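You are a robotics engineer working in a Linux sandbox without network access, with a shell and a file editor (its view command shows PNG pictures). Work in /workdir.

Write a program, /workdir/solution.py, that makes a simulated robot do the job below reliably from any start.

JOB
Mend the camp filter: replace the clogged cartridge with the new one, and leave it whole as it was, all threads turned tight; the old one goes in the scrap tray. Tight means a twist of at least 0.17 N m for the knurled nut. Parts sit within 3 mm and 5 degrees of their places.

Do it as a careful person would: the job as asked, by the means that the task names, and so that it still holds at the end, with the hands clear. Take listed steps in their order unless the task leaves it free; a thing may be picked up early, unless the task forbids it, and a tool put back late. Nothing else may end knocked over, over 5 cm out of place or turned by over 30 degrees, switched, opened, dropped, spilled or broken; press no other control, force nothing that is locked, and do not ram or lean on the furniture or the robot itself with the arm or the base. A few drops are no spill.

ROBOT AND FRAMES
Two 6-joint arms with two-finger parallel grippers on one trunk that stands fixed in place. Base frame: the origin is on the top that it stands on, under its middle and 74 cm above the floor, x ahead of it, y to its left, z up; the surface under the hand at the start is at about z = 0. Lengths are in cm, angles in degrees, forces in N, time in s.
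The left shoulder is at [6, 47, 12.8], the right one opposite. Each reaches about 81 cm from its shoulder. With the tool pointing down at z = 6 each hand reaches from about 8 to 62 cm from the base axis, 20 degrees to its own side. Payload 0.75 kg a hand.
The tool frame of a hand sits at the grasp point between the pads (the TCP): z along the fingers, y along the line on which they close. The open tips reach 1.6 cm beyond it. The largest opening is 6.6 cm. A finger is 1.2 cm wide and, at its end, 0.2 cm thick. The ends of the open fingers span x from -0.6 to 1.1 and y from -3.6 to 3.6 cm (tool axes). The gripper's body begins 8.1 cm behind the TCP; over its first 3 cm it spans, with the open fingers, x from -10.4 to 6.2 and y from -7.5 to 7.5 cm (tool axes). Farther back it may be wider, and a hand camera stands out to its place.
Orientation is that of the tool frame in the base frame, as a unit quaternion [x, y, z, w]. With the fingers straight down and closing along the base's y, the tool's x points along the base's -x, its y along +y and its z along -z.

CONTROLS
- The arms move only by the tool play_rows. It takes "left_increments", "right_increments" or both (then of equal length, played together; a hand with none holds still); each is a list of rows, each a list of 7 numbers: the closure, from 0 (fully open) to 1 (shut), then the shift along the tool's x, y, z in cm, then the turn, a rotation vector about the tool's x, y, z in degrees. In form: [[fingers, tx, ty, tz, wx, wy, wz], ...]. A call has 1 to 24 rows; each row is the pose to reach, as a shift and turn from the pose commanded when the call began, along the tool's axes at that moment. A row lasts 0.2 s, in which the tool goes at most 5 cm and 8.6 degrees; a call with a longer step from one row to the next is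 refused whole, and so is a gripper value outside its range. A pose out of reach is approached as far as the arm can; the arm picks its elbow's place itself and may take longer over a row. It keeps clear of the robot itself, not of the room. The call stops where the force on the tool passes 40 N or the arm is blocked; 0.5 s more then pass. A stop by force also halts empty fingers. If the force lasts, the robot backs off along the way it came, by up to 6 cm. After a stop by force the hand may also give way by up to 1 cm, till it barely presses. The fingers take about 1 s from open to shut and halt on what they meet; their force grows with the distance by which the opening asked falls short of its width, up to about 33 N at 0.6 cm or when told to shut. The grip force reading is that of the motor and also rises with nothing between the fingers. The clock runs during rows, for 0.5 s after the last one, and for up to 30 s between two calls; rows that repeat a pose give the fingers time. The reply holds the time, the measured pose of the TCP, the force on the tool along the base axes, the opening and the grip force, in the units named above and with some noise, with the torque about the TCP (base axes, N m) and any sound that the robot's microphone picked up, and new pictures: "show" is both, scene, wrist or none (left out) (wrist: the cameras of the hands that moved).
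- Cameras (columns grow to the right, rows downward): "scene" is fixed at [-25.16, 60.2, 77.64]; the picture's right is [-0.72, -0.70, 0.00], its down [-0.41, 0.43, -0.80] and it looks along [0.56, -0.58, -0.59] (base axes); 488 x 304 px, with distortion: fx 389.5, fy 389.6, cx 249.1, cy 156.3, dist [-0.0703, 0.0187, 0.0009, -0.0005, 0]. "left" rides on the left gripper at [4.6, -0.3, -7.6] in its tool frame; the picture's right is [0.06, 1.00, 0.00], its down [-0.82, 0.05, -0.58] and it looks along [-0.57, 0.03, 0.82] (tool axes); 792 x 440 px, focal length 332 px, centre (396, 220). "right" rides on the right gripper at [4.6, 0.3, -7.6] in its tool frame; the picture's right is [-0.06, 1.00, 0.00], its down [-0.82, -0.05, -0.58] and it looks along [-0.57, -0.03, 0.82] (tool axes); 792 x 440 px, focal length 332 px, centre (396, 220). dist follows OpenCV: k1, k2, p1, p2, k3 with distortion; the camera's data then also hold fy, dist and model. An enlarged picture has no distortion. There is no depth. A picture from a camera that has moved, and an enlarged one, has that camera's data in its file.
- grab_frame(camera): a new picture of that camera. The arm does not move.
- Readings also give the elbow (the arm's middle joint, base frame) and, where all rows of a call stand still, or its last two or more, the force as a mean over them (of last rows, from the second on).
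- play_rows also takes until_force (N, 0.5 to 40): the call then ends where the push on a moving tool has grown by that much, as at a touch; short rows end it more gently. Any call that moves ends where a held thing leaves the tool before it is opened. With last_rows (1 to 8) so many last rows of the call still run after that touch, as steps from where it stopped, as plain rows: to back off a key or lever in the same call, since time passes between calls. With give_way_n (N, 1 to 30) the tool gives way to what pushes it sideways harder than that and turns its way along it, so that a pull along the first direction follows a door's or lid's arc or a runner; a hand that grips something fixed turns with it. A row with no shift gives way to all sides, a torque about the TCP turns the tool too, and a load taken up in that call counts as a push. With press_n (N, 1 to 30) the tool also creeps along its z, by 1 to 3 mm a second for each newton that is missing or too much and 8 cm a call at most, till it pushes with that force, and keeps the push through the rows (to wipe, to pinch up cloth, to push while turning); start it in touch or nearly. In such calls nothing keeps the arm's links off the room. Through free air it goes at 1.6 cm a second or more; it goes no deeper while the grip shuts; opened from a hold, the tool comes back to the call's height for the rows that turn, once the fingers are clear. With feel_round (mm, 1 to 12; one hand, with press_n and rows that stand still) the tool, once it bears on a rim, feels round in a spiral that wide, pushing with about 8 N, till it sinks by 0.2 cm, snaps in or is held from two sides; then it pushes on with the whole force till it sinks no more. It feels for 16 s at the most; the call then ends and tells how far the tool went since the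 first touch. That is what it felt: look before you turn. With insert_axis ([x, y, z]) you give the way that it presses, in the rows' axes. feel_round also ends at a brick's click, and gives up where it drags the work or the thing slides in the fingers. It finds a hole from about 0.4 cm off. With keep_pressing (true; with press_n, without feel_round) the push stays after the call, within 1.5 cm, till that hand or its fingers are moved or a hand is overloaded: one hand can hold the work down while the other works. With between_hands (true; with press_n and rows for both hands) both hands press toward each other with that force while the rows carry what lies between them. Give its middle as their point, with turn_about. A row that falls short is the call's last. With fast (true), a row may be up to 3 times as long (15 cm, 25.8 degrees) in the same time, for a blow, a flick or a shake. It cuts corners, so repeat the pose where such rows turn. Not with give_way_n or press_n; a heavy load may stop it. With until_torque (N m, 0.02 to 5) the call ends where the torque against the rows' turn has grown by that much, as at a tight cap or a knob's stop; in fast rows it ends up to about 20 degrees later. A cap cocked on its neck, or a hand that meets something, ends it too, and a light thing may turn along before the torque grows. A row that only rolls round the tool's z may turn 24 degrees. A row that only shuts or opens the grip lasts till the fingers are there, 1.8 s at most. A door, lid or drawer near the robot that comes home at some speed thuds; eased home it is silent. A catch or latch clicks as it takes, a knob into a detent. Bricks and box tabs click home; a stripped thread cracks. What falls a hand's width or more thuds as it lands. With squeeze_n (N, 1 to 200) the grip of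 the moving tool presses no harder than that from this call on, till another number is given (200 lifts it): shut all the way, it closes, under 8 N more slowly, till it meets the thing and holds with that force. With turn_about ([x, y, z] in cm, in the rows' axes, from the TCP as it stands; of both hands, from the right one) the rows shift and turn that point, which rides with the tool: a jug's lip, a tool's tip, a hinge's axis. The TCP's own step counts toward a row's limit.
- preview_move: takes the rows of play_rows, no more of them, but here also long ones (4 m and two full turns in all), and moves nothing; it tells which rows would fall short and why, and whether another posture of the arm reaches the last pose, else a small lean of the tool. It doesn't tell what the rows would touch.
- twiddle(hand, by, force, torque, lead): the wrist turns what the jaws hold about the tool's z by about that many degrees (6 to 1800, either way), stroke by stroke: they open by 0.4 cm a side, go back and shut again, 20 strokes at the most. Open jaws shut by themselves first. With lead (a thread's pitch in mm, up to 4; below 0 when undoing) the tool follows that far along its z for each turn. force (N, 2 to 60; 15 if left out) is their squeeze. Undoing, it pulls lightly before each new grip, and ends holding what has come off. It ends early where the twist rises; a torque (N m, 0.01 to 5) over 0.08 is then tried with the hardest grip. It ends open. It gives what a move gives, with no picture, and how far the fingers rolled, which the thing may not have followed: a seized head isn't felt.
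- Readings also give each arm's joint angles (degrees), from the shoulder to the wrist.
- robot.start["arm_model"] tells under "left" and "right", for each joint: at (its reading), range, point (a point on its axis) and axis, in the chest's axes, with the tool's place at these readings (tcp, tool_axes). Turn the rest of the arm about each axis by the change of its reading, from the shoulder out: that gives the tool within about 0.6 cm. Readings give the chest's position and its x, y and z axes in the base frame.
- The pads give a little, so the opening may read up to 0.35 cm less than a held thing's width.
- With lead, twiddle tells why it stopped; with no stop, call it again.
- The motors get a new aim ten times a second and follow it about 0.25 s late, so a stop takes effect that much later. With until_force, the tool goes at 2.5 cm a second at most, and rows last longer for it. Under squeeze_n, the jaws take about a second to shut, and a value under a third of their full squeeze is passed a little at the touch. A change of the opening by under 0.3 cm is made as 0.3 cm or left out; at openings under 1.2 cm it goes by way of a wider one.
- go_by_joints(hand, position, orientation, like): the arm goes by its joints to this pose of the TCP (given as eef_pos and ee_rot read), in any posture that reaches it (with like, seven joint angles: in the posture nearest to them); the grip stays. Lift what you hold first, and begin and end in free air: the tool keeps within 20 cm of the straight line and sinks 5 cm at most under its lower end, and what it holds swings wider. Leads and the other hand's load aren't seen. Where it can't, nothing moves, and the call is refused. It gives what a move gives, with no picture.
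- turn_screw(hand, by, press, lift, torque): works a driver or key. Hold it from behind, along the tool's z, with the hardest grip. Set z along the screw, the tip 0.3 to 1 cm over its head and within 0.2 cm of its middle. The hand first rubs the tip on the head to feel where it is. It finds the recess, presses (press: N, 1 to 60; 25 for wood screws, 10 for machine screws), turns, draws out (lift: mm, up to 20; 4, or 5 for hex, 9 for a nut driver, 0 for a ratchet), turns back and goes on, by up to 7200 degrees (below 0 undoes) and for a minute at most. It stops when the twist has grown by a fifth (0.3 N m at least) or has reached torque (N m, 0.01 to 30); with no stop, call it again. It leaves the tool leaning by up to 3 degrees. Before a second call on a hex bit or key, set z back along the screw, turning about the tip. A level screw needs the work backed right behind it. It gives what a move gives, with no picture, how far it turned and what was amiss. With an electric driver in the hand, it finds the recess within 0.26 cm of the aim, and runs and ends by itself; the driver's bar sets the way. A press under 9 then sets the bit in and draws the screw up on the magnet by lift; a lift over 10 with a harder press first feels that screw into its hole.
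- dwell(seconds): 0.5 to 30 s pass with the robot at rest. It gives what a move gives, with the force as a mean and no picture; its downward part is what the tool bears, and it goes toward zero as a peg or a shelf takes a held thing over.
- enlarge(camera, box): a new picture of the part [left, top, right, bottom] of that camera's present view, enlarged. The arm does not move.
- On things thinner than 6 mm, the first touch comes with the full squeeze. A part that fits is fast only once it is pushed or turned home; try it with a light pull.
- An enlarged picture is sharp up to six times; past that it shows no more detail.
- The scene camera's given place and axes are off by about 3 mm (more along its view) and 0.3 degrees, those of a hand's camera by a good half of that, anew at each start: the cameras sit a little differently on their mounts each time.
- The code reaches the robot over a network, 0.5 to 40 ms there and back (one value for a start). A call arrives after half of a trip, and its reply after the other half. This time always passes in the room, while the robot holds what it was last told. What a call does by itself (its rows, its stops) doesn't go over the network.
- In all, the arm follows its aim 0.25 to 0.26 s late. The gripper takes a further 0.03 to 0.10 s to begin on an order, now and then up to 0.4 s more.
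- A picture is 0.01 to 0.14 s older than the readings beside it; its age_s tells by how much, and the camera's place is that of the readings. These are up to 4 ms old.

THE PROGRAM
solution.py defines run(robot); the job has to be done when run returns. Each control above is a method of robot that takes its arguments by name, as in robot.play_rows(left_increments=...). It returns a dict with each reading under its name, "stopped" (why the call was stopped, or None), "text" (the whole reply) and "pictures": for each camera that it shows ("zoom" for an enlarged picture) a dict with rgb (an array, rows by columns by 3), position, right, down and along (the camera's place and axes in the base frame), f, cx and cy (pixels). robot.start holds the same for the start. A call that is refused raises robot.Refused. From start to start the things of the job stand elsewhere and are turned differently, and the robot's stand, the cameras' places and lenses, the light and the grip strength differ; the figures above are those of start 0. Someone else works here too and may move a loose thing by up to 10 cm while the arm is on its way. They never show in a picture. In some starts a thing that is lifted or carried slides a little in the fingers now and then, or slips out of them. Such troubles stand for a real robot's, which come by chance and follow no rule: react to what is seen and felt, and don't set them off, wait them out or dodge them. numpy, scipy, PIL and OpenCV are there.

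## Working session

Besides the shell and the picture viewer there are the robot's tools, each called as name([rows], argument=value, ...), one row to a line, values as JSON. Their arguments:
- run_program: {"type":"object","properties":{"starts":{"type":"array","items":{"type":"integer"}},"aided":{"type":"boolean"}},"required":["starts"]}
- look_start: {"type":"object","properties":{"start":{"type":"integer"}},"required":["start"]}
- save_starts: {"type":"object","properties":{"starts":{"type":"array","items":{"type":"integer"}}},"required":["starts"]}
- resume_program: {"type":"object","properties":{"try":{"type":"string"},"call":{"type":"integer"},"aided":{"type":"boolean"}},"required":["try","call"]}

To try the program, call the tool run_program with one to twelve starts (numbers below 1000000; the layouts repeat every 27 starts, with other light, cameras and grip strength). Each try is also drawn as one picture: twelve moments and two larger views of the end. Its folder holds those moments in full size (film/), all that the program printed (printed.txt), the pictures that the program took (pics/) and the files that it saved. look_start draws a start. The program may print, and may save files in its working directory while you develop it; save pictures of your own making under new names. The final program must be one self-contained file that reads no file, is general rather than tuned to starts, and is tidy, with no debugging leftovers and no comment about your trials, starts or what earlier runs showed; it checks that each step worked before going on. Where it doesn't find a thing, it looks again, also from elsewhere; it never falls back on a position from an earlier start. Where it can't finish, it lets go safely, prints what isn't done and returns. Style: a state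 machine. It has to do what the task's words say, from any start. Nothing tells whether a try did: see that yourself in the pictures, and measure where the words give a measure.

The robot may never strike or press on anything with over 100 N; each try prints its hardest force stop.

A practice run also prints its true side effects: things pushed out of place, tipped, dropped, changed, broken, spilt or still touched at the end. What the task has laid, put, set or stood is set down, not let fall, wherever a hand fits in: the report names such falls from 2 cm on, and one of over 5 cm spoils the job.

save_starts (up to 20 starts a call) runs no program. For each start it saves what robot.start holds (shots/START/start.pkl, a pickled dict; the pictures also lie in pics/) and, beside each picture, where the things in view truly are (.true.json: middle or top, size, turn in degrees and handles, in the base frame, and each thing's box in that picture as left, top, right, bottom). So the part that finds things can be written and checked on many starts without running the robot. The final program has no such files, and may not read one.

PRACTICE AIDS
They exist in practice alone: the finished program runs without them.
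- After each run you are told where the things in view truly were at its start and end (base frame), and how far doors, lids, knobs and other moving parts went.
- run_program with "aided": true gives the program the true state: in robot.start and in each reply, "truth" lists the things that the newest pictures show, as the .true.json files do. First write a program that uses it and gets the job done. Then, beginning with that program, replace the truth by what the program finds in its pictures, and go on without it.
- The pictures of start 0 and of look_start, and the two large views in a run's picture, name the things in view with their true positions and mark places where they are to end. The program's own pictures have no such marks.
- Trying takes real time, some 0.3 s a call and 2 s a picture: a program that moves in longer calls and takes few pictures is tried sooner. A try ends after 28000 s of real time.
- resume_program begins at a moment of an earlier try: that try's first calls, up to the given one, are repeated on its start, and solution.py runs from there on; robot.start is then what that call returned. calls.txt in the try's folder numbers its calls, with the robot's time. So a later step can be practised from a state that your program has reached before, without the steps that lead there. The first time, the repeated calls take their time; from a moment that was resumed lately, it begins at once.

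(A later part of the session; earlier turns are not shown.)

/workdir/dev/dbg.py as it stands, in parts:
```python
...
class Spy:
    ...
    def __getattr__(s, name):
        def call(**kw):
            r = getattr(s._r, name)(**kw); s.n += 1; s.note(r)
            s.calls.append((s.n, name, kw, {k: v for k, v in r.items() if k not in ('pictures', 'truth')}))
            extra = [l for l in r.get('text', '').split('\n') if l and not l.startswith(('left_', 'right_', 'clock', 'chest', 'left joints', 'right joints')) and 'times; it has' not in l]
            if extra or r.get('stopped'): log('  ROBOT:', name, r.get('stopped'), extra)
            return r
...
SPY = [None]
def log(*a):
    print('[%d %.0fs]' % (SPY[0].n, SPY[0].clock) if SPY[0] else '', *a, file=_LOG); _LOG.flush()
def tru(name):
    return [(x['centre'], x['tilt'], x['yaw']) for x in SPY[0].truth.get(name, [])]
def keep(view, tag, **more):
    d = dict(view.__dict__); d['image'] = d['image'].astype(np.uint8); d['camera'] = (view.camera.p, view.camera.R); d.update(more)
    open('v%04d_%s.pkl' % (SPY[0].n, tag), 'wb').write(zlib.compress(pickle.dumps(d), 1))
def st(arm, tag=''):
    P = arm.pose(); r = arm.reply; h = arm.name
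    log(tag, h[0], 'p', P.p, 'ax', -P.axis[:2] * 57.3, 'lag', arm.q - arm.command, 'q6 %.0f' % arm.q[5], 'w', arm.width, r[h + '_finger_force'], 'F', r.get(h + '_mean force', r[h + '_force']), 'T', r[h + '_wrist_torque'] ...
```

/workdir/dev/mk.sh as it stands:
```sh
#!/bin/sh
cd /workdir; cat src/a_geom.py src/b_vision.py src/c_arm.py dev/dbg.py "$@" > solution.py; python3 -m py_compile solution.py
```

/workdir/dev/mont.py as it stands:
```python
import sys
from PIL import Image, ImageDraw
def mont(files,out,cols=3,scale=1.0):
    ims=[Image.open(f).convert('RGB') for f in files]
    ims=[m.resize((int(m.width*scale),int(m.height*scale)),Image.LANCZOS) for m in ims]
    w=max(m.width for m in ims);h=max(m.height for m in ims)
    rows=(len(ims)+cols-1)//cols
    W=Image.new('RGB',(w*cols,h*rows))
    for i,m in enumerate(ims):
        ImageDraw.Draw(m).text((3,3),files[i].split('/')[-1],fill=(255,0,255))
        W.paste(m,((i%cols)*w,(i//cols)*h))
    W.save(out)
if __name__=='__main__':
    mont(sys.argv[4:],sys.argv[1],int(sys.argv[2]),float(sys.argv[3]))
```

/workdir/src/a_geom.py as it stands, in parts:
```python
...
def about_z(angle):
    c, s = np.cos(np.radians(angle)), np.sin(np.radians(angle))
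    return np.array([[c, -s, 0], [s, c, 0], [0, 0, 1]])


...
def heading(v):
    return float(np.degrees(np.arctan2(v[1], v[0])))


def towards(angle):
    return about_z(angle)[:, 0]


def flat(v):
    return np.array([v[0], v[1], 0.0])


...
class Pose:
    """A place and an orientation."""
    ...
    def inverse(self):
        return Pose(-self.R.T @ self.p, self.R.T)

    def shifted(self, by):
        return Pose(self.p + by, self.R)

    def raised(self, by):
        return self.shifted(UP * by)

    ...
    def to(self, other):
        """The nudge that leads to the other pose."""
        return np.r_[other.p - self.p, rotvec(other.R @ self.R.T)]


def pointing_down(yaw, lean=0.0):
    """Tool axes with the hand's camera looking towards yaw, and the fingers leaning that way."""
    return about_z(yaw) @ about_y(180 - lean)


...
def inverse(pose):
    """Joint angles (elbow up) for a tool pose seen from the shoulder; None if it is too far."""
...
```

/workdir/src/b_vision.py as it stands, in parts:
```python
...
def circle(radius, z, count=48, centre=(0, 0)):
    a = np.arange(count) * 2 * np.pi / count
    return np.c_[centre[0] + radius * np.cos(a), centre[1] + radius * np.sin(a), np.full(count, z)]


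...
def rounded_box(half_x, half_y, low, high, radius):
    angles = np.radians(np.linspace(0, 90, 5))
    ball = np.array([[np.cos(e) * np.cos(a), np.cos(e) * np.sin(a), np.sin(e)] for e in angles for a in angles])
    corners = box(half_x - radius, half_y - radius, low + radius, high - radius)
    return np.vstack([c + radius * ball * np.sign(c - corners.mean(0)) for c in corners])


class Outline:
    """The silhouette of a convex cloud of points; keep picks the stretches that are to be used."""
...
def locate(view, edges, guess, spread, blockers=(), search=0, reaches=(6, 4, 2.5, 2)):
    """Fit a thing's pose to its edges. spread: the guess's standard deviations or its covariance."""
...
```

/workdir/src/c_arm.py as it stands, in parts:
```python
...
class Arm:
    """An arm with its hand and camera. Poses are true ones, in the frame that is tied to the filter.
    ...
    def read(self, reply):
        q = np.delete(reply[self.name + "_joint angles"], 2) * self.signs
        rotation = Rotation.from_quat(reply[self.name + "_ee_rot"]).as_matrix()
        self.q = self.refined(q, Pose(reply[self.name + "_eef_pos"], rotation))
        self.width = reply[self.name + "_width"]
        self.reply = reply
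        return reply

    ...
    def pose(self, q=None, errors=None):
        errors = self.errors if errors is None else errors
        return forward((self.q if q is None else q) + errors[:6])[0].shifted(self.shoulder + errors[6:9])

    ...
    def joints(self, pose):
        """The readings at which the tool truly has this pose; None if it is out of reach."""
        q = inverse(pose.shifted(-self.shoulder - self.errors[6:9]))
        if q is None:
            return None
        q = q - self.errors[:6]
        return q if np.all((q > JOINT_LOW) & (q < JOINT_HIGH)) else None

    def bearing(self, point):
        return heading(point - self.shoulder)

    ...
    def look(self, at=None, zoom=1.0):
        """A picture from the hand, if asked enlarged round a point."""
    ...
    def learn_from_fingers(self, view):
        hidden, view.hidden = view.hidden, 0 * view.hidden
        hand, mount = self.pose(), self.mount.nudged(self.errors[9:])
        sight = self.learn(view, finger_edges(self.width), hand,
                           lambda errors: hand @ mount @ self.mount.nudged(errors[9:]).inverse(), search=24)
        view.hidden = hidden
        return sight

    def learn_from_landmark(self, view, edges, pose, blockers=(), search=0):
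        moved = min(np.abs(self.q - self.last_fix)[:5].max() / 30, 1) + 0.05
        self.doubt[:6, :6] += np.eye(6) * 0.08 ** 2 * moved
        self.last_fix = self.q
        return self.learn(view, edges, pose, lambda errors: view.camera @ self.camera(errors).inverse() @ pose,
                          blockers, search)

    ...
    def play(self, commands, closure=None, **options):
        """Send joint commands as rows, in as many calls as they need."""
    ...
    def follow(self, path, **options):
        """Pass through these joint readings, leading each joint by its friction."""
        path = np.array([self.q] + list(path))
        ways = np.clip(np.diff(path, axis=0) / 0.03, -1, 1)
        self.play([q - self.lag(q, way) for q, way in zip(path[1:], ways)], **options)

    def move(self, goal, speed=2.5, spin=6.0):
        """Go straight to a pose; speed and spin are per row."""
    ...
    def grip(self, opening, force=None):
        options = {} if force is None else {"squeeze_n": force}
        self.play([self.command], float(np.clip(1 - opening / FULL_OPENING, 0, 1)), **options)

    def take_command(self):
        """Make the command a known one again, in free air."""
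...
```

View /workdir/pics/m.png

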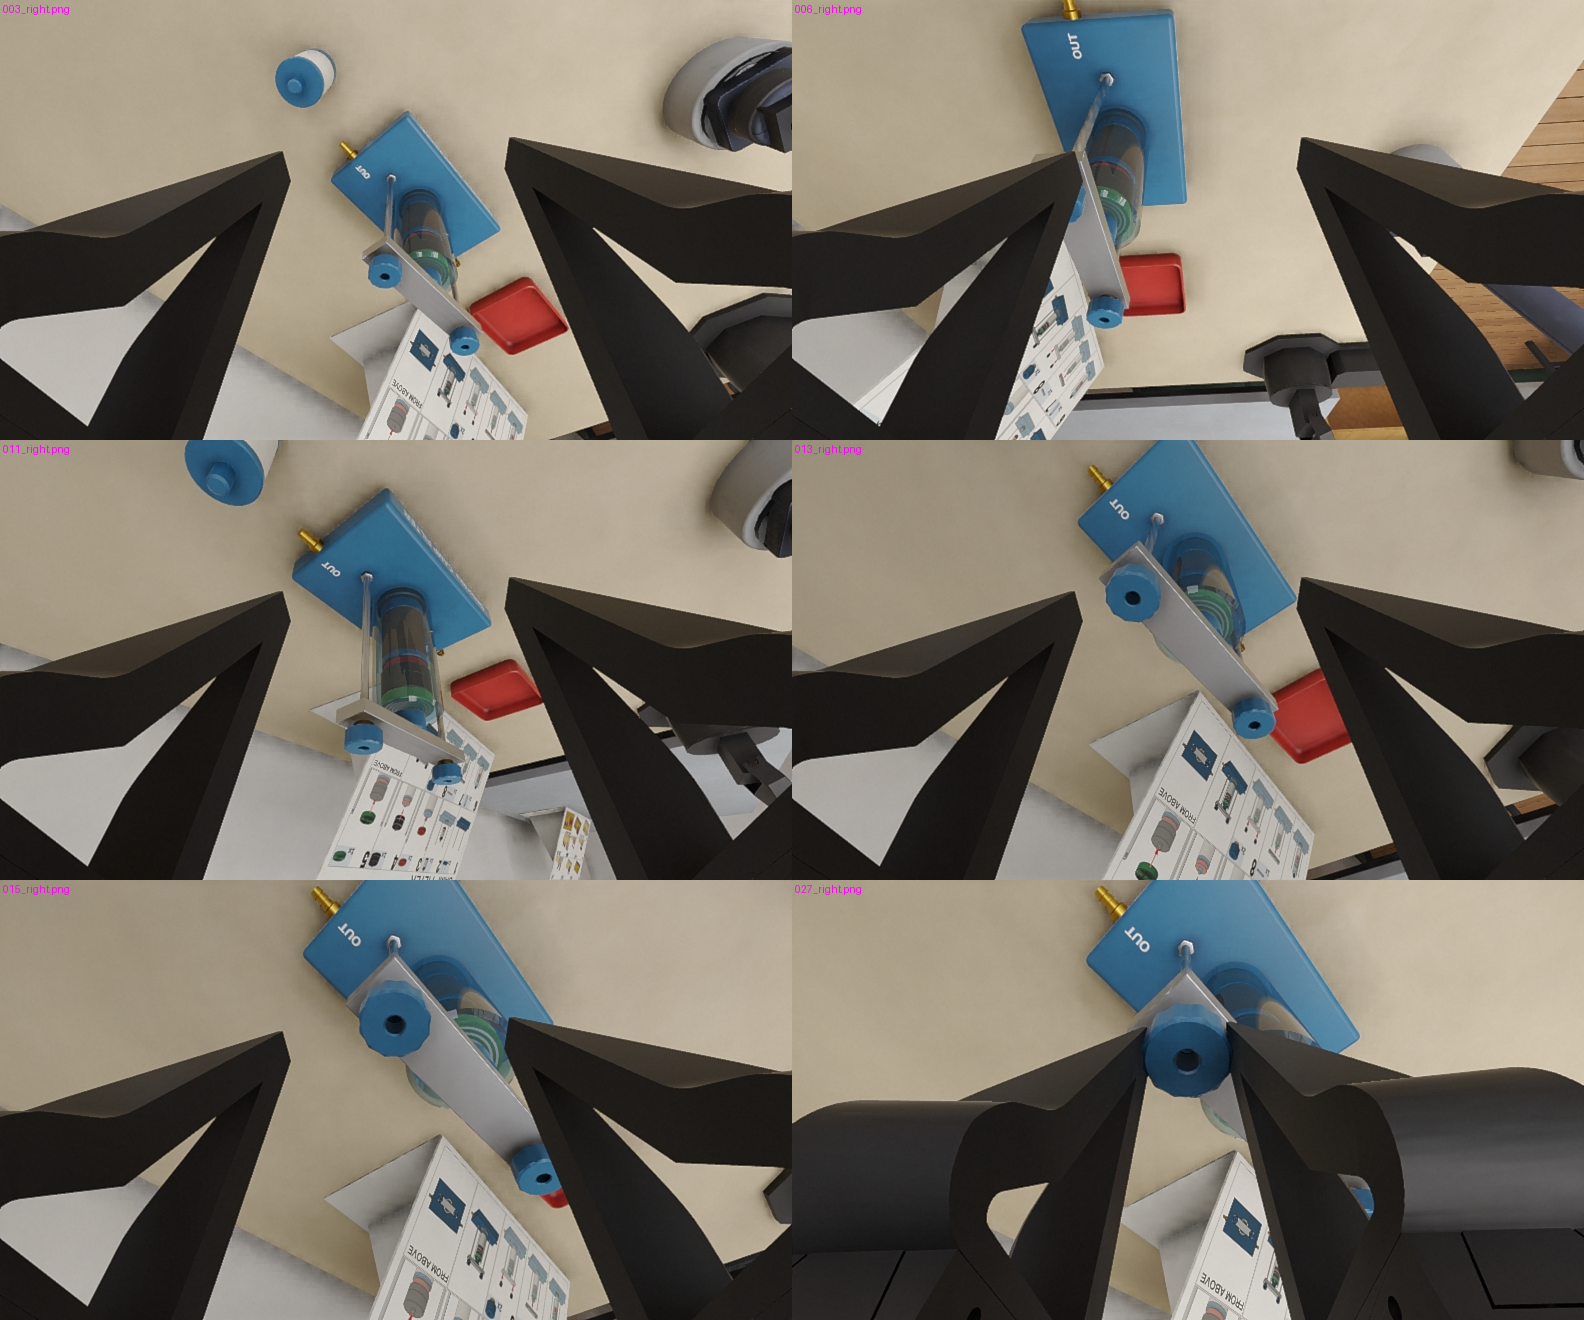

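```bash
cd /workdir && cat > dev/e6.py <<'EOF'
BASE=[Outline(rounded_box(6,9.52,0,2.85,.56),bluer,lambda P,c:P[:,2]>1.4,step=2)]
def holes(z=(19.62,19.62)):
    return [Outline(circle(.33,zz,centre=(0,y)),darker,step=2) for y,zz in zip((-5.2,5.2),z)]
def setup(robot,names=('right',)):
    robot=SPY[0]=Spy(robot)
    C=flat(robot.truth['filter base'][0]['centre']); F=Pose(C); arms={}
    for h in names:
        a=arms[h]=Arm(robot,h); a.doubt[6:8,6:8]=np.eye(2)*.05**2; a.take_command(); az=a.bearing(C); u=towards(az)
        for k,(back,z,yaw,lean) in enumerate(((16,30,0,0),(12,25,35,8),(12,25,-35,8),(18,22,0,20),(6,26,0,0))):
            a.move(Pose(C-u*back+[0,0,z],pointing_down(az+yaw,lean)))
            v=a.look(); f=a.learn_from_fingers(v) if k<3 else None
            s=a.learn_from_landmark(v,BASE,F,search=50 if k==0 else 12)
            s=a.learn_from_landmark(v,BASE+holes(),F,search=6)
            keep(v,'cal',q=a.q)
            log(h,f and (f.matched,f.share),s and (s.matched,round(s.share,2)),a.errors)
    return robot,C,F,arms
def settle(a,goal,n=3):
    for i in range(n):
        e=a.pose().to(goal)
        if np.abs(e[:3]).max()<.05: break
        a.follow([a.joints(goal)]*2)
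    log('settled',i,a.pose().to(goal))
def roll(a,by,step=22,**kw):
    n=int(abs(by)/step)+1
    rows=[[a.closure,0,0,0,0,0,float(by*(k+1)/n)] for k in range(n)]
    r=a.read(a.robot.play_rows(**{a.name+'_increments':rows},**kw))
    a.command=a.command+[0,0,0,0,0,by]
    if r['stopped']: a.command=a.q.copy()
def run(robot):
    robot,C,F,arms=setup(robot); a=arms['right']
    N=C+[0,-5.2,0]; az=a.bearing(N); R=pointing_down(az)
    a.move(Pose(N+[0,0,23],R)); v=a.look(); a.learn_from_landmark(v,BASE+holes(),F); log(a.errors)
    a.grip(3.6); roll(a,140); R=R@about_z(140)
    G=Pose(N+[0,0,20.1],R)
    a.move(G.raised(1.8)); st(a); settle(a,G.raised(1.8)); a.move(G,speed=.5); st(a); settle(a,G); keep(a.look(),'pre')
    for k in range(10):
        a.grip(0,20); st(a,'gripped'); z0=a.pose().p[2]
        if k==0:
            for j in range(7): roll(a,-10,5); st(a,'  r')
            roll(a,-210)
        else: roll(a,-280)
        st(a,'turned')
        c=a.command.copy(); q=a.q.copy()
        a.follow([a.joints(a.pose().raised(.8))]*3); st(a,'pulled'); keep(a.look(),'turned'); log(tru('knurled nut'),tru('filter base'))
        if a.pose().p[2]-z0>.6: break
        a.play([c]); st(a,'back')
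        a.grip(3.6); roll(a,280); G=Pose(flat(N)+[0,0,G.p[2]+.08],R); settle(a,G)
    a.move(a.pose().raised(3)); keep(a.look(),'off'); log(tru('knurled nut'),tru('filter base'))
    a.move(a.pose().shifted(-towards(heading(-a.pose().R[:,0]))*3)); keep(a.look(N+[0,0,18.5],3),'rod')
    pickle.dump(robot.calls,open('calls.pkl','wb'))
EOF
sed -i "s/and 'times; it has' not in l\]/and 'times; it has' not in l and l != 'taken']/" dev/dbg.py; dev/mk.sh dev/e6.py
```

```text
(no output)
```

run_program(starts=[8], aided=true)

```text
start 8: the program ran to its end; ended at 85 s after 69 calls; force stops 0; side effects: none; picture: runs/009_start8/film.png
truly, at the start (base frame, cm): new cartridge middle [31.0, -28.6, 4.3], turned -55.0 degrees; carbon block middle [32.0, -10.0, 13.2], turned -90.0 degrees; strainer disc middle [32.0, -10.0, 14.5], turned -90.0 degrees; filter dome middle [32.0, -10.0, 10.0], turned -90.0 degrees; yoke bar middle [32.0, -10.0, 17.5], turned -90.0 degrees; knurled nut middle [32.0, -4.8, 18.8], turned -90.0 degrees; knurled nut middle [32.0, -15.2, 18.8], turned -90.0 degrees; clogged cartridge middle [32.0, -10.0, 8.1], turned -90.0 degrees; scrap top [33.0, 17.0, 0.4], turned -90.0 degrees; filter base middle [32.0, -10.0, 9.4], turned -90.0 degrees; filter leaflet middle [53.9, 24.2, 13.3], turned -96.0 degrees; scrap tray middle [33.0, 17.0, 1.3], turned -90.0 degrees
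truly, at the end (base frame, cm): new cartridge middle [31.0, -28.6, 4.3], turned -55.0 degrees; carbon block middle [32.0, -11.5, 13.2], turned -91.0 degrees; strainer disc middle [32.0, -11.5, 14.5], turned -90.0 degrees; filter dome middle [31.9, -11.4, 10.0], turned -91.0 degrees; yoke bar middle [31.9, -11.4, 17.5], turned -91.0 degrees; knurled nut middle [32.0, -6.2, 18.8], turned -91.0 degrees; knurled nut middle [31.9, -16.6, 19.1], turned 14.0 degrees; clogged cartridge middle [32.0, -11.5, 8.1], turned -91.0 degrees; scrap top [33.0, 17.0, 0.4], turned -90.0 degrees; filter base middle [31.9, -11.4, 9.4], turned -91.0 degrees; scrap tray middle [33.0, 17.0, 1.3], turned -90.0 degrees; filter leaflet middle [53.9, 24.2, 13.3], turned -96.0 degrees
```

```bash
cd /workdir && cat runs/009_start8/log.txt; ls runs/009_start8/pics | grep png
```

```text
[3 4s] right (60, 1.0) (107, 0.76) [-1.07  0.87 -1.19 -0.93  2.62  0.88  0.    0.01  0.02 -0.16  0.1   0.07  0.05  0.12  0.13]
[5 6s] right (60, 1.0) (108, 0.78) [-0.92  0.94 -1.27 -0.92  2.68  0.8   0.01  0.   -0.01 -0.16  0.09  0.07  0.04  0.1   0.13]
[7 10s] right (60, 1.0) (93, 0.73) [-1.01  0.87 -1.11 -0.66  2.53  0.54  0.02 -0.01  0.02 -0.18  0.11  0.05  0.12  0.28  0.19]
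[9 12s] right None (94, 0.63) [-0.97  0.9  -0.96 -0.61  2.5   0.57  0.03  0.01  0.02 -0.18  0.11  0.05  0.11  0.27  0.18]
[11 14s] right None (157, 0.66) [-0.97  0.71 -1.03 -0.7   2.46  0.49  0.06  0.05  0.06 -0.18  0.11  0.05  0.11  0.29  0.18]
[13 15s] [-0.78  0.71 -1.15 -0.72  2.54  0.62  0.09  0.06  0.03 -0.18  0.11  0.05  0.1   0.31  0.18]
[16 19s]  r p [ 31.99 -15.2   21.85] ax [0.08 0.16] lag [ 0.05  2.32 -0.19  0.1   0.4  -0.09] q6 140 w 3.59 0.1 F [11.0, 14.5, 5.0] T [-0.19, 0.26, 0.01]
[16 19s] settled 0 [ 0.01 -0.    0.05  0.16 -0.08  0.16]
[17 21s]  r p [ 32.05 -15.24  20.14] ax [-0.12 -0.07] lag [-0.05  0.98 -0.1  -0.07  0.21 -0.11] q6 139 w 3.59 0.1 F [4.7, 6.8, 6.0] T [-0.31, 0.12, -0.01]
[18 22s] settled 1 [-0.02  0.01 -0.04 -0.14  0.04 -0.17]
[20 23s] gripped r p [ 32.1  -15.19  20.14] ax [-0.16 -0.26] lag [-0.11  1.06  0.4   0.04 -0.26 -0.22] q6 139 w 2.31 18.8 F [0.1, 0.36, 0.27] T [0.19, -0.35, 0.03]
[21 24s]   r r p [ 32.08 -15.18  20.14] ax [-0.21 -0.22] lag [-0.06  1.05  0.41 -0.03 -0.26  0.58] q6 130 w 2.31 18.8 F [6.4, 7.0, 7.0] T [-0.06, 0.14, -0.09]
[22 25s]   r r p [ 32.06 -15.2   20.15] ax [-0.15 -0.19] lag [-0.06  1.05  0.39  0.   -0.18  0.67] q6 120 w 2.31 19.0 F [4.7, 5.2, 2.8] T [0.15, 0.05, -0.1]
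[23 26s]   r r p [ 32.05 -15.19  20.16] ax [-0.13 -0.25] lag [-0.07  1.01  0.43  0.05 -0.2   0.64] q6 110 w 2.31 19.0 F [1.1, -0.2, -0.2] T [0.29, -0.11, -0.09]
[24 28s]   r r p [ 32.04 -15.21  20.16] ax [-0.16 -0.2 ] lag [-0.05  1.    0.44  0.   -0.19  0.58] q6 100 w 2.31 19.0 F [2.3, 2.0, 1.0] T [0.28, -0.07, -0.05]
[25 29s]   r r p [ 32.03 -15.22  20.16] ax [-0.12 -0.13] lag [-0.05  1.02  0.42 -0.01 -0.1   0.37] q6 90 w 2.31 18.6 F [-0.1, -0.7, -0.4] T [0.37, -0.13, -0.04]
[26 30s]   r r p [ 32.02 -15.23  20.16] ax [-0.12 -0.12] lag [-0.04  1.    0.43 -0.02 -0.1   0.36] q6 80 w 2.31 18.8 F [-0.1, -0.3, 0.2] T [0.41, -0.12, -0.03]
[27 31s]   r r p [ 32.02 -15.25  20.17] ax [-0.08 -0.1 ] lag [-0.06  0.99  0.44  0.01 -0.05  0.4 ] q6 70 w 2.31 19.0 F [1.0, -0.9, 1.0] T [0.39, -0.09, -0.03]
[28 34s] turned r p [ 32.2  -15.25  20.21] ax [-0.53 -0.17] lag [-0.12  0.98  0.37 -0.3  -0.31  0.8 ] q6 -140 w 2.31 19.4 F [1.0, 0.4, -0.1] T [-0.09, 0.04, -0.01]
[29 35s] pulled r p [ 31.96 -15.36  20.35] ax [0.18 0.54] lag [ 0.12  1.39  1.28  0.1  -0.16 -0.3 ] q6 -140 w 2.31 19.1 F [-11.3, -11.9, -20.3] T [0.36, -0.34, 0.02]
[30 35s] [([31.9, -4.9, 18.8], 0, -91.0), ([31.8, -15.3, 18.9], 0, -172.0)] [([31.9, -10.1, 9.4], 0, -91.0)]
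[31 35s] back r p [ 31.97 -15.35  20.35] ax [0.14 0.54] lag [ 0.01  1.2  -0.19 -0.23  1.    0.17] q6 -140 w 2.31 19.2 F [4.7, 6.5, 10.9] T [-0.42, 0.39, -0.01]
[34 40s] settled 1 [ 0.02 -0.01  0.04 -0.1  -0.09  0.05]
[35 42s] gripped r p [ 31.91 -15.17  20.14] ax [ 0.19 -0.09] lag [ 0.03  1.12  0.47  0.21 -0.03 -0.11] q6 139 w 2.27 19.6 F [1.39, 2.75, 0.55] T [0.35, -0.02, -0.02]
[36 45s] turned r p [ 32.26 -15.43  20.26] ax [-0.59  0.23] lag [-0.19  0.98  0.45 -0.61 -0.11  0.89] q6 -140 w 2.25 18.7 F [2.9, 0.5, -0.3] T [-0.36, -0.01, -0.01]
[37 47s] pulled r p [ 32.08 -15.53  20.57] ax [0.07 0.74] lag [ 0.02  1.33  1.03  0.2  -0.05 -0.19] q6 -140 w 2.16 19.6 F [-11.1, -13.0, -20.8] T [0.33, -0.3, -0.02]
[38 47s] [([31.9, -5.1, 18.8], 0, -91.0), ([31.8, -15.5, 19.0], 0, 116.0)] [([31.9, -10.3, 9.4], 0, -91.0)]
[39 47s] back r p [ 32.13 -15.5   20.56] ax [-0.01  0.6 ] lag [-0.21  1.13 -0.34 -0.39  1.17  0.08] q6 -140 w 2.14 18.4 F [5.3, 3.2, 12.7] T [-0.43, 0.36, -0.01]
[44 54s] settled 2 [-0.    0.06  0.02 -0.05 -0.02  0.03]
[45 56s] gripped r p [ 31.88 -15.15  20.25] ax [ 0.18 -0.19] lag [ 0.04  1.03  0.53  0.26 -0.09 -0.04] q6 139 w 2.14 18.8 F [-1.41, -0.46, -0.73] T [0.15, 0.18, 0.02]
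[46 59s] turned r p [ 32.77 -15.64  20.34] ax [-1.11  0.09] lag [-0.78  0.99  0.43 -0.91 -0.56  0.79] q6 -140 w 2.14 19.3 F [5.1, -1.7, 0.4] T [-0.22, -0.03, -0.01]
[47 60s] pulled r p [ 32.47 -15.79  20.4 ] ax [-0.4   0.71] lag [ 0.13  1.2   1.69  0.14 -0.46 -0.04] q6 -140 w 2.14 20.0 F [-11.3, -13.7, -19.7] T [0.4, -0.28, 0.06]
[48 60s] [([32.0, -5.4, 18.8], 0, -90.0), ([32.0, -15.8, 19.1], 0, 31.0)] [([32.0, -10.6, 9.4], 0, -90.0)]
[49 61s] back r p [ 32.47 -15.76  20.38] ax [-0.39  0.74] lag [-0.63  1.09  0.2  -0.77  0.53  0.17] q6 -140 w 2.14 19.5 F [1.3, -6.7, -2.4] T [-0.12, 0.14, -0.04]
[51 65s] settled 0 [-0.04  0.03 -0.02 -0.01  0.16 -0.69]
[52 66s] gripped r p [ 32.06 -15.18  20.36] ax [-0.18 -0.17] lag [-0.03  1.06  0.28 -0.03 -0.08 -0.22] q6 139 w 2.1 19.0 F [2.1, 2.87, 1.38] T [0.0, -0.16, -0.01]
[53 70s] turned r p [ 32.77 -16.01  20.59] ax [-1.    0.46] lag [-1.03  0.66  0.39 -1.06  0.16  0.57] q6 -140 w 2.1 18.8 F [2.4, -6.8, -2.7] T [-0.05, -0.23, 0.0]
[54 71s] pulled r p [ 32.46 -16.12  20.75] ax [-0.39  1.14] lag [ 0.22  1.23  1.46  0.02 -0.27 -0.15] q6 -140 w 2.1 18.7 F [-9.4, -10.7, -19.4] T [0.2, -0.3, 0.06]
[55 71s] [([31.9, -5.8, 18.9], 1, -91.0), ([31.7, -16.2, 19.4], 1, -50.0)] [([31.8, -11.2, 9.5], 1, -91.0)]
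[56 71s] back r p [ 32.49 -16.11  20.71] ax [-0.52  1.13] lag [-0.8   0.71  0.11 -1.12  1.23  0.09] q6 -140 w 2.1 18.6 F [6.2, -2.6, 13.0] T [-0.44, 0.49, 0.06]
[61 78s] settled 2 [ 0.02  0.11 -0.22 -0.15  0.06 -0.02]
[62 80s] gripped r p [ 31.94 -15.15  20.63] ax [-0.2  -0.41] lag [ 0.06  0.82  0.41  0.11 -0.15 -0.1 ] q6 139 w 0.78 26.7 F [1.14, 1.73, 0.64] T [-0.08, -0.05, -0.03]
[63 82s]   ROBOT: play_rows stopped in row 2 (right hand): the held thing left the tool; the commanded pose is now the measured one ['stopped in row 2 (right hand): the held thing left the tool; the commanded pose is now the measured one']
[63 82s] turned r p [ 31.62 -14.91  20.66] ax [ 0.24 -0.74] lag [0. 0. 0. 0. 0. 0.] q6 107 w 0.0 0.1 F [-1.2, -0.2, -0.6] T [0.01, -0.1, 0.03]
[64 83s] pulled r p [ 31.67 -14.96  21.58] ax [ 0.08 -0.84] lag [-0.05  1.    0.32 -0.07  0.01  0.22] q6 107 w 0.0 0.1 F [-2.4, -2.5, -8.2] T [0.3, -0.08, -0.04]
[65 83s] [([32.0, -6.2, 18.8], 0, -91.0), ([31.9, -16.6, 19.1], 0, 14.0)] [([31.9, -11.4, 9.4], 0, -91.0)]
[67 84s] [([32.0, -6.2, 18.8], 0, -91.0), ([31.9, -16.6, 19.1], 0, 14.0)] [([31.9, -11.4, 9.4], 0, -91.0)]
000_left.png
000_right.png
000_scene.png
003_right.png
006_right.png
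008_right.png
011_right.png
013_right.png
015_right.png
022_right.png
035_right.png
046_right.png
058_right.png
067_right.png
079_right.png
081_right.png
083_zoom.png
```

```bash
cd /workdir && python3 dev/mont.py pics/m.png 2 1 runs/009_start8/pics/0{22,35,46,67}_right.png runs/009_start8/pics/081_right.png runs/009_start8/pics/083_zoom.png
```

```text
(no output)
```

View /workdir/pics/m.png

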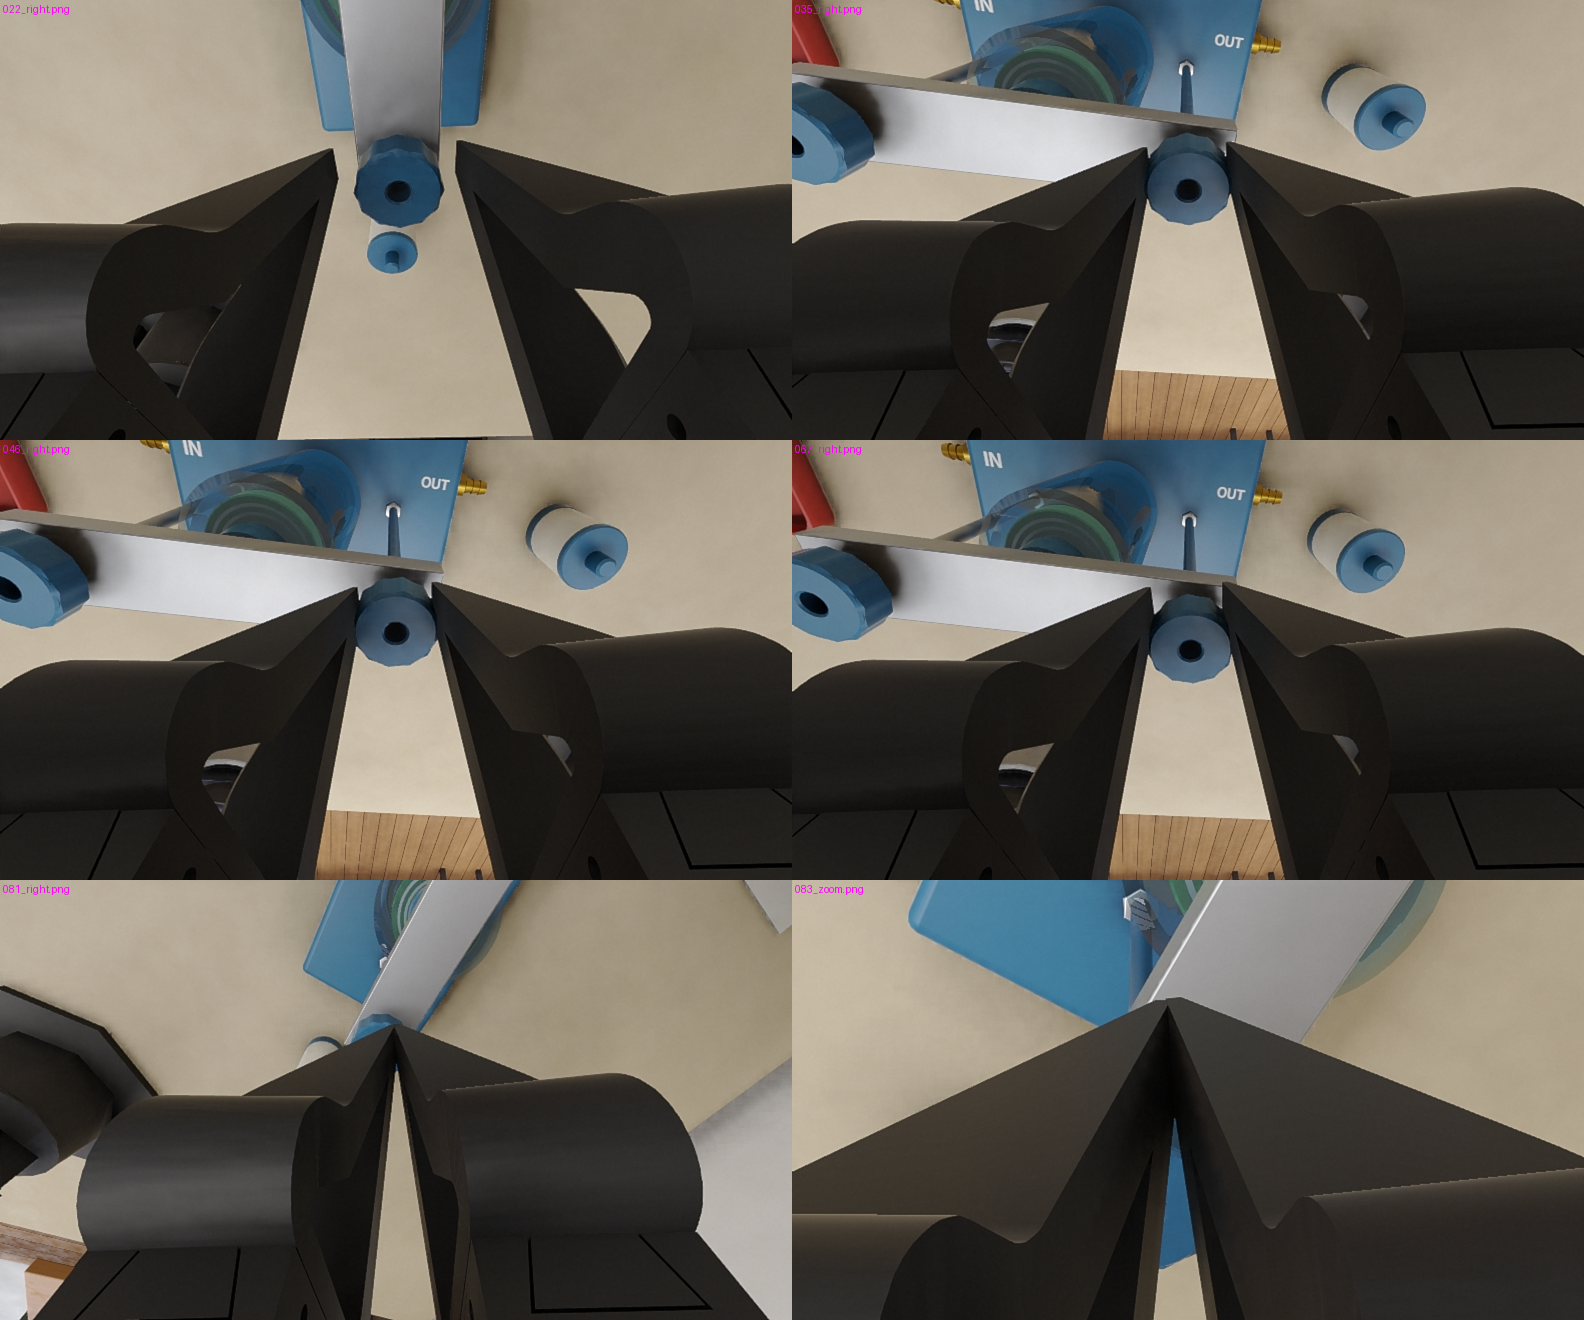

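```bash
cd /workdir && cat > dev/x0.py <<'EOF'
BASE=[Outline(rounded_box(6,9.52,0,2.85,.56),bluer,lambda P,c:P[:,2]>1.4,step=2)]
def holes(z=(19.62,19.62)):
    return [Outline(circle(.33,zz,centre=(0,y)),darker,step=2) for y,zz in zip((-5.2,5.2),z)]
HOLE=[Outline(circle(.33,0),darker,step=2)]
def setup(robot,names=('right',)):
    robot=SPY[0]=Spy(robot)
    C=flat(robot.truth['filter base'][0]['centre']); F=Pose(C); arms={}
    for h in names:
        a=arms[h]=Arm(robot,h); a.doubt[6:8,6:8]=np.eye(2)*.05**2; a.take_command(); az=a.bearing(C); u=towards(az)
        for k,(back,z,yaw,lean) in enumerate(((16,30,0,0),(12,25,35,8),(12,25,-35,8),(18,22,0,20),(6,26,0,0))):
            a.move(Pose(C-u*back+[0,0,z],pointing_down(az+yaw,lean)))
            v=a.look(); f=a.learn_from_fingers(v) if k<3 else None
            s=a.learn_from_landmark(v,BASE,F,search=50 if k==0 else 12)
            s=a.learn_from_landmark(v,BASE+holes(),F,search=6)
            log(h,f and (f.matched,f.share),s and (s.matched,round(s.share,2)),a.errors)
    return robot,C,F,arms
def settle(a,goal,n=3,tol=.04):
    for i in range(n):
        e=a.pose().to(goal)
        if np.abs(e[:3]).max()<tol: break
        a.follow([a.joints(goal)]*2)
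    log('settled',i,a.pose().to(goal))
def roll(a,by,step=22,**kw):
    n=int(abs(by)/step)+1
    rows=[[a.closure,0,0,0,0,0,float(by*(k+1)/n)] for k in range(n)]
    r=a.read(a.robot.play_rows(**{a.name+'_increments':rows},**kw))
    a.command=a.command+[0,0,0,0,0,by]
    if r['stopped']: a.command=a.q.copy()
def hole(a,guess,tag=None):
    v=a.look(); s=locate(v,HOLE,Pose(guess),[1,1,.001,.01,.01,.01],search=20)
    if tag: keep(v,tag)
    log('hole',s.pose.p,s.matched,'in hand',a.pose().inverse()(s.pose.p),'| true',tru('knurled nut'),tru('filter base'))
    return s.pose.p
def unscrew(a,H,n=11):
    az=a.bearing(H); R=pointing_down(az)@about_z(150)
    for k in range(n):
        G=Pose(H+[0,0,.48],R); settle(a,G)
        H=hole(a,H); G=Pose(H+[0,0,.48],R); settle(a,G)
        a.grip(0,20); st(a,'gripped'); z0=a.pose().p[2]
        roll(a,-300); st(a,'turned'); H=H+[0,0,.1*300/360]
        if k>=3:
            c=a.command.copy()
            a.follow([a.joints(a.pose().raised(.35))]*3); st(a,'pulled')
            H=hole(a,H,'pull')
            if a.pose().p[2]-z0>.35: log('FREE',k); return H
            a.play([c]); st(a,'back')
        a.grip(3.6); roll(a,300)
EOF
cat > dev/e7.py <<'EOF'
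def run(robot):
    robot,C,F,arms=setup(robot); a=arms['right']
    N=C+[0,-5.2,0]; az=a.bearing(N); R=pointing_down(az)
    a.move(Pose(N+[0,0,23],R)); v=a.look(); a.learn_from_landmark(v,BASE+holes(),F); log(a.errors)
    H=hole(a,N+[0,0,19.62])
    a.grip(3.6); roll(a,150); R=R@about_z(150)
    G=Pose(H+[0,0,.48],R)
    a.move(G.raised(1.8)); a.move(G,speed=.5)
    H=unscrew(a,H)
    a.move(a.pose().raised(2),speed=.4); keep(a.look(),'off'); log(tru('knurled nut'),tru('filter base'))
    a.move(a.pose().raised(3)); keep(a.look(flat(H)+[0,0,18.5],3),'rod')
    pickle.dump(robot.calls,open('calls.pkl','wb'))
EOF
dev/mk.sh dev/x0.py dev/e7.py
```

```text
(no output)
```

run_program(starts=[8], aided=true)

```text
start 8: the program crashed; ended at 196 s after 160 calls; force stops 0; side effects: none; picture: runs/010_start8/film.png
truly, at the start (base frame, cm): new cartridge middle [31.0, -28.6, 4.3], turned -55.0 degrees; carbon block middle [32.0, -10.0, 13.2], turned -90.0 degrees; strainer disc middle [32.0, -10.0, 14.5], turned -90.0 degrees; filter dome middle [32.0, -10.0, 10.0], turned -90.0 degrees; yoke bar middle [32.0, -10.0, 17.5], turned -90.0 degrees; knurled nut middle [32.0, -4.8, 18.8], turned -90.0 degrees; knurled nut middle [32.0, -15.2, 18.8], turned -90.0 degrees; clogged cartridge middle [32.0, -10.0, 8.1], turned -90.0 degrees; scrap top [33.0, 17.0, 0.4], turned -90.0 degrees; filter base middle [32.0, -10.0, 9.4], turned -90.0 degrees; filter leaflet middle [53.9, 24.2, 13.3], turned -96.0 degrees; scrap tray middle [33.0, 17.0, 1.3], turned -90.0 degrees
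truly, at the end (base frame, cm): new cartridge middle [31.0, -28.6, 4.3], turned -55.0 degrees; carbon block middle [32.4, -10.6, 13.2], turned -95.0 degrees; strainer disc middle [32.4, -10.6, 14.5], turned -95.0 degrees; filter dome middle [32.4, -10.6, 10.0], turned -95.0 degrees; yoke bar middle [32.4, -10.6, 17.5], turned -95.0 degrees; knurled nut middle [32.9, -5.5, 18.8], turned -95.0 degrees; knurled nut middle [32.0, -15.8, 19.4], turned -21.0 degrees; clogged cartridge middle [32.4, -10.6, 8.1], turned -95.0 degrees; scrap top [33.0, 17.0, 0.4], turned -90.0 degrees; filter base middle [32.4, -10.6, 9.4], turned -95.0 degrees; filter leaflet middle [53.9, 24.2, 13.3], turned -96.0 degrees; scrap tray middle [33.0, 17.0, 1.3], turned -90.0 degrees
Traceback (most recent call last):
  File "solution.py", line 631, in run
    a.move(a.pose().raised(3)); keep(a.look(flat(H)+[0,0,18.5],3),'rod')
                                            ~~~~^^^
  File "solution.py", line 49, in flat
    return np.array([v[0], v[1], 0.0])
                     ~^^^
TypeError: 'NoneType' object is not subscriptable
```

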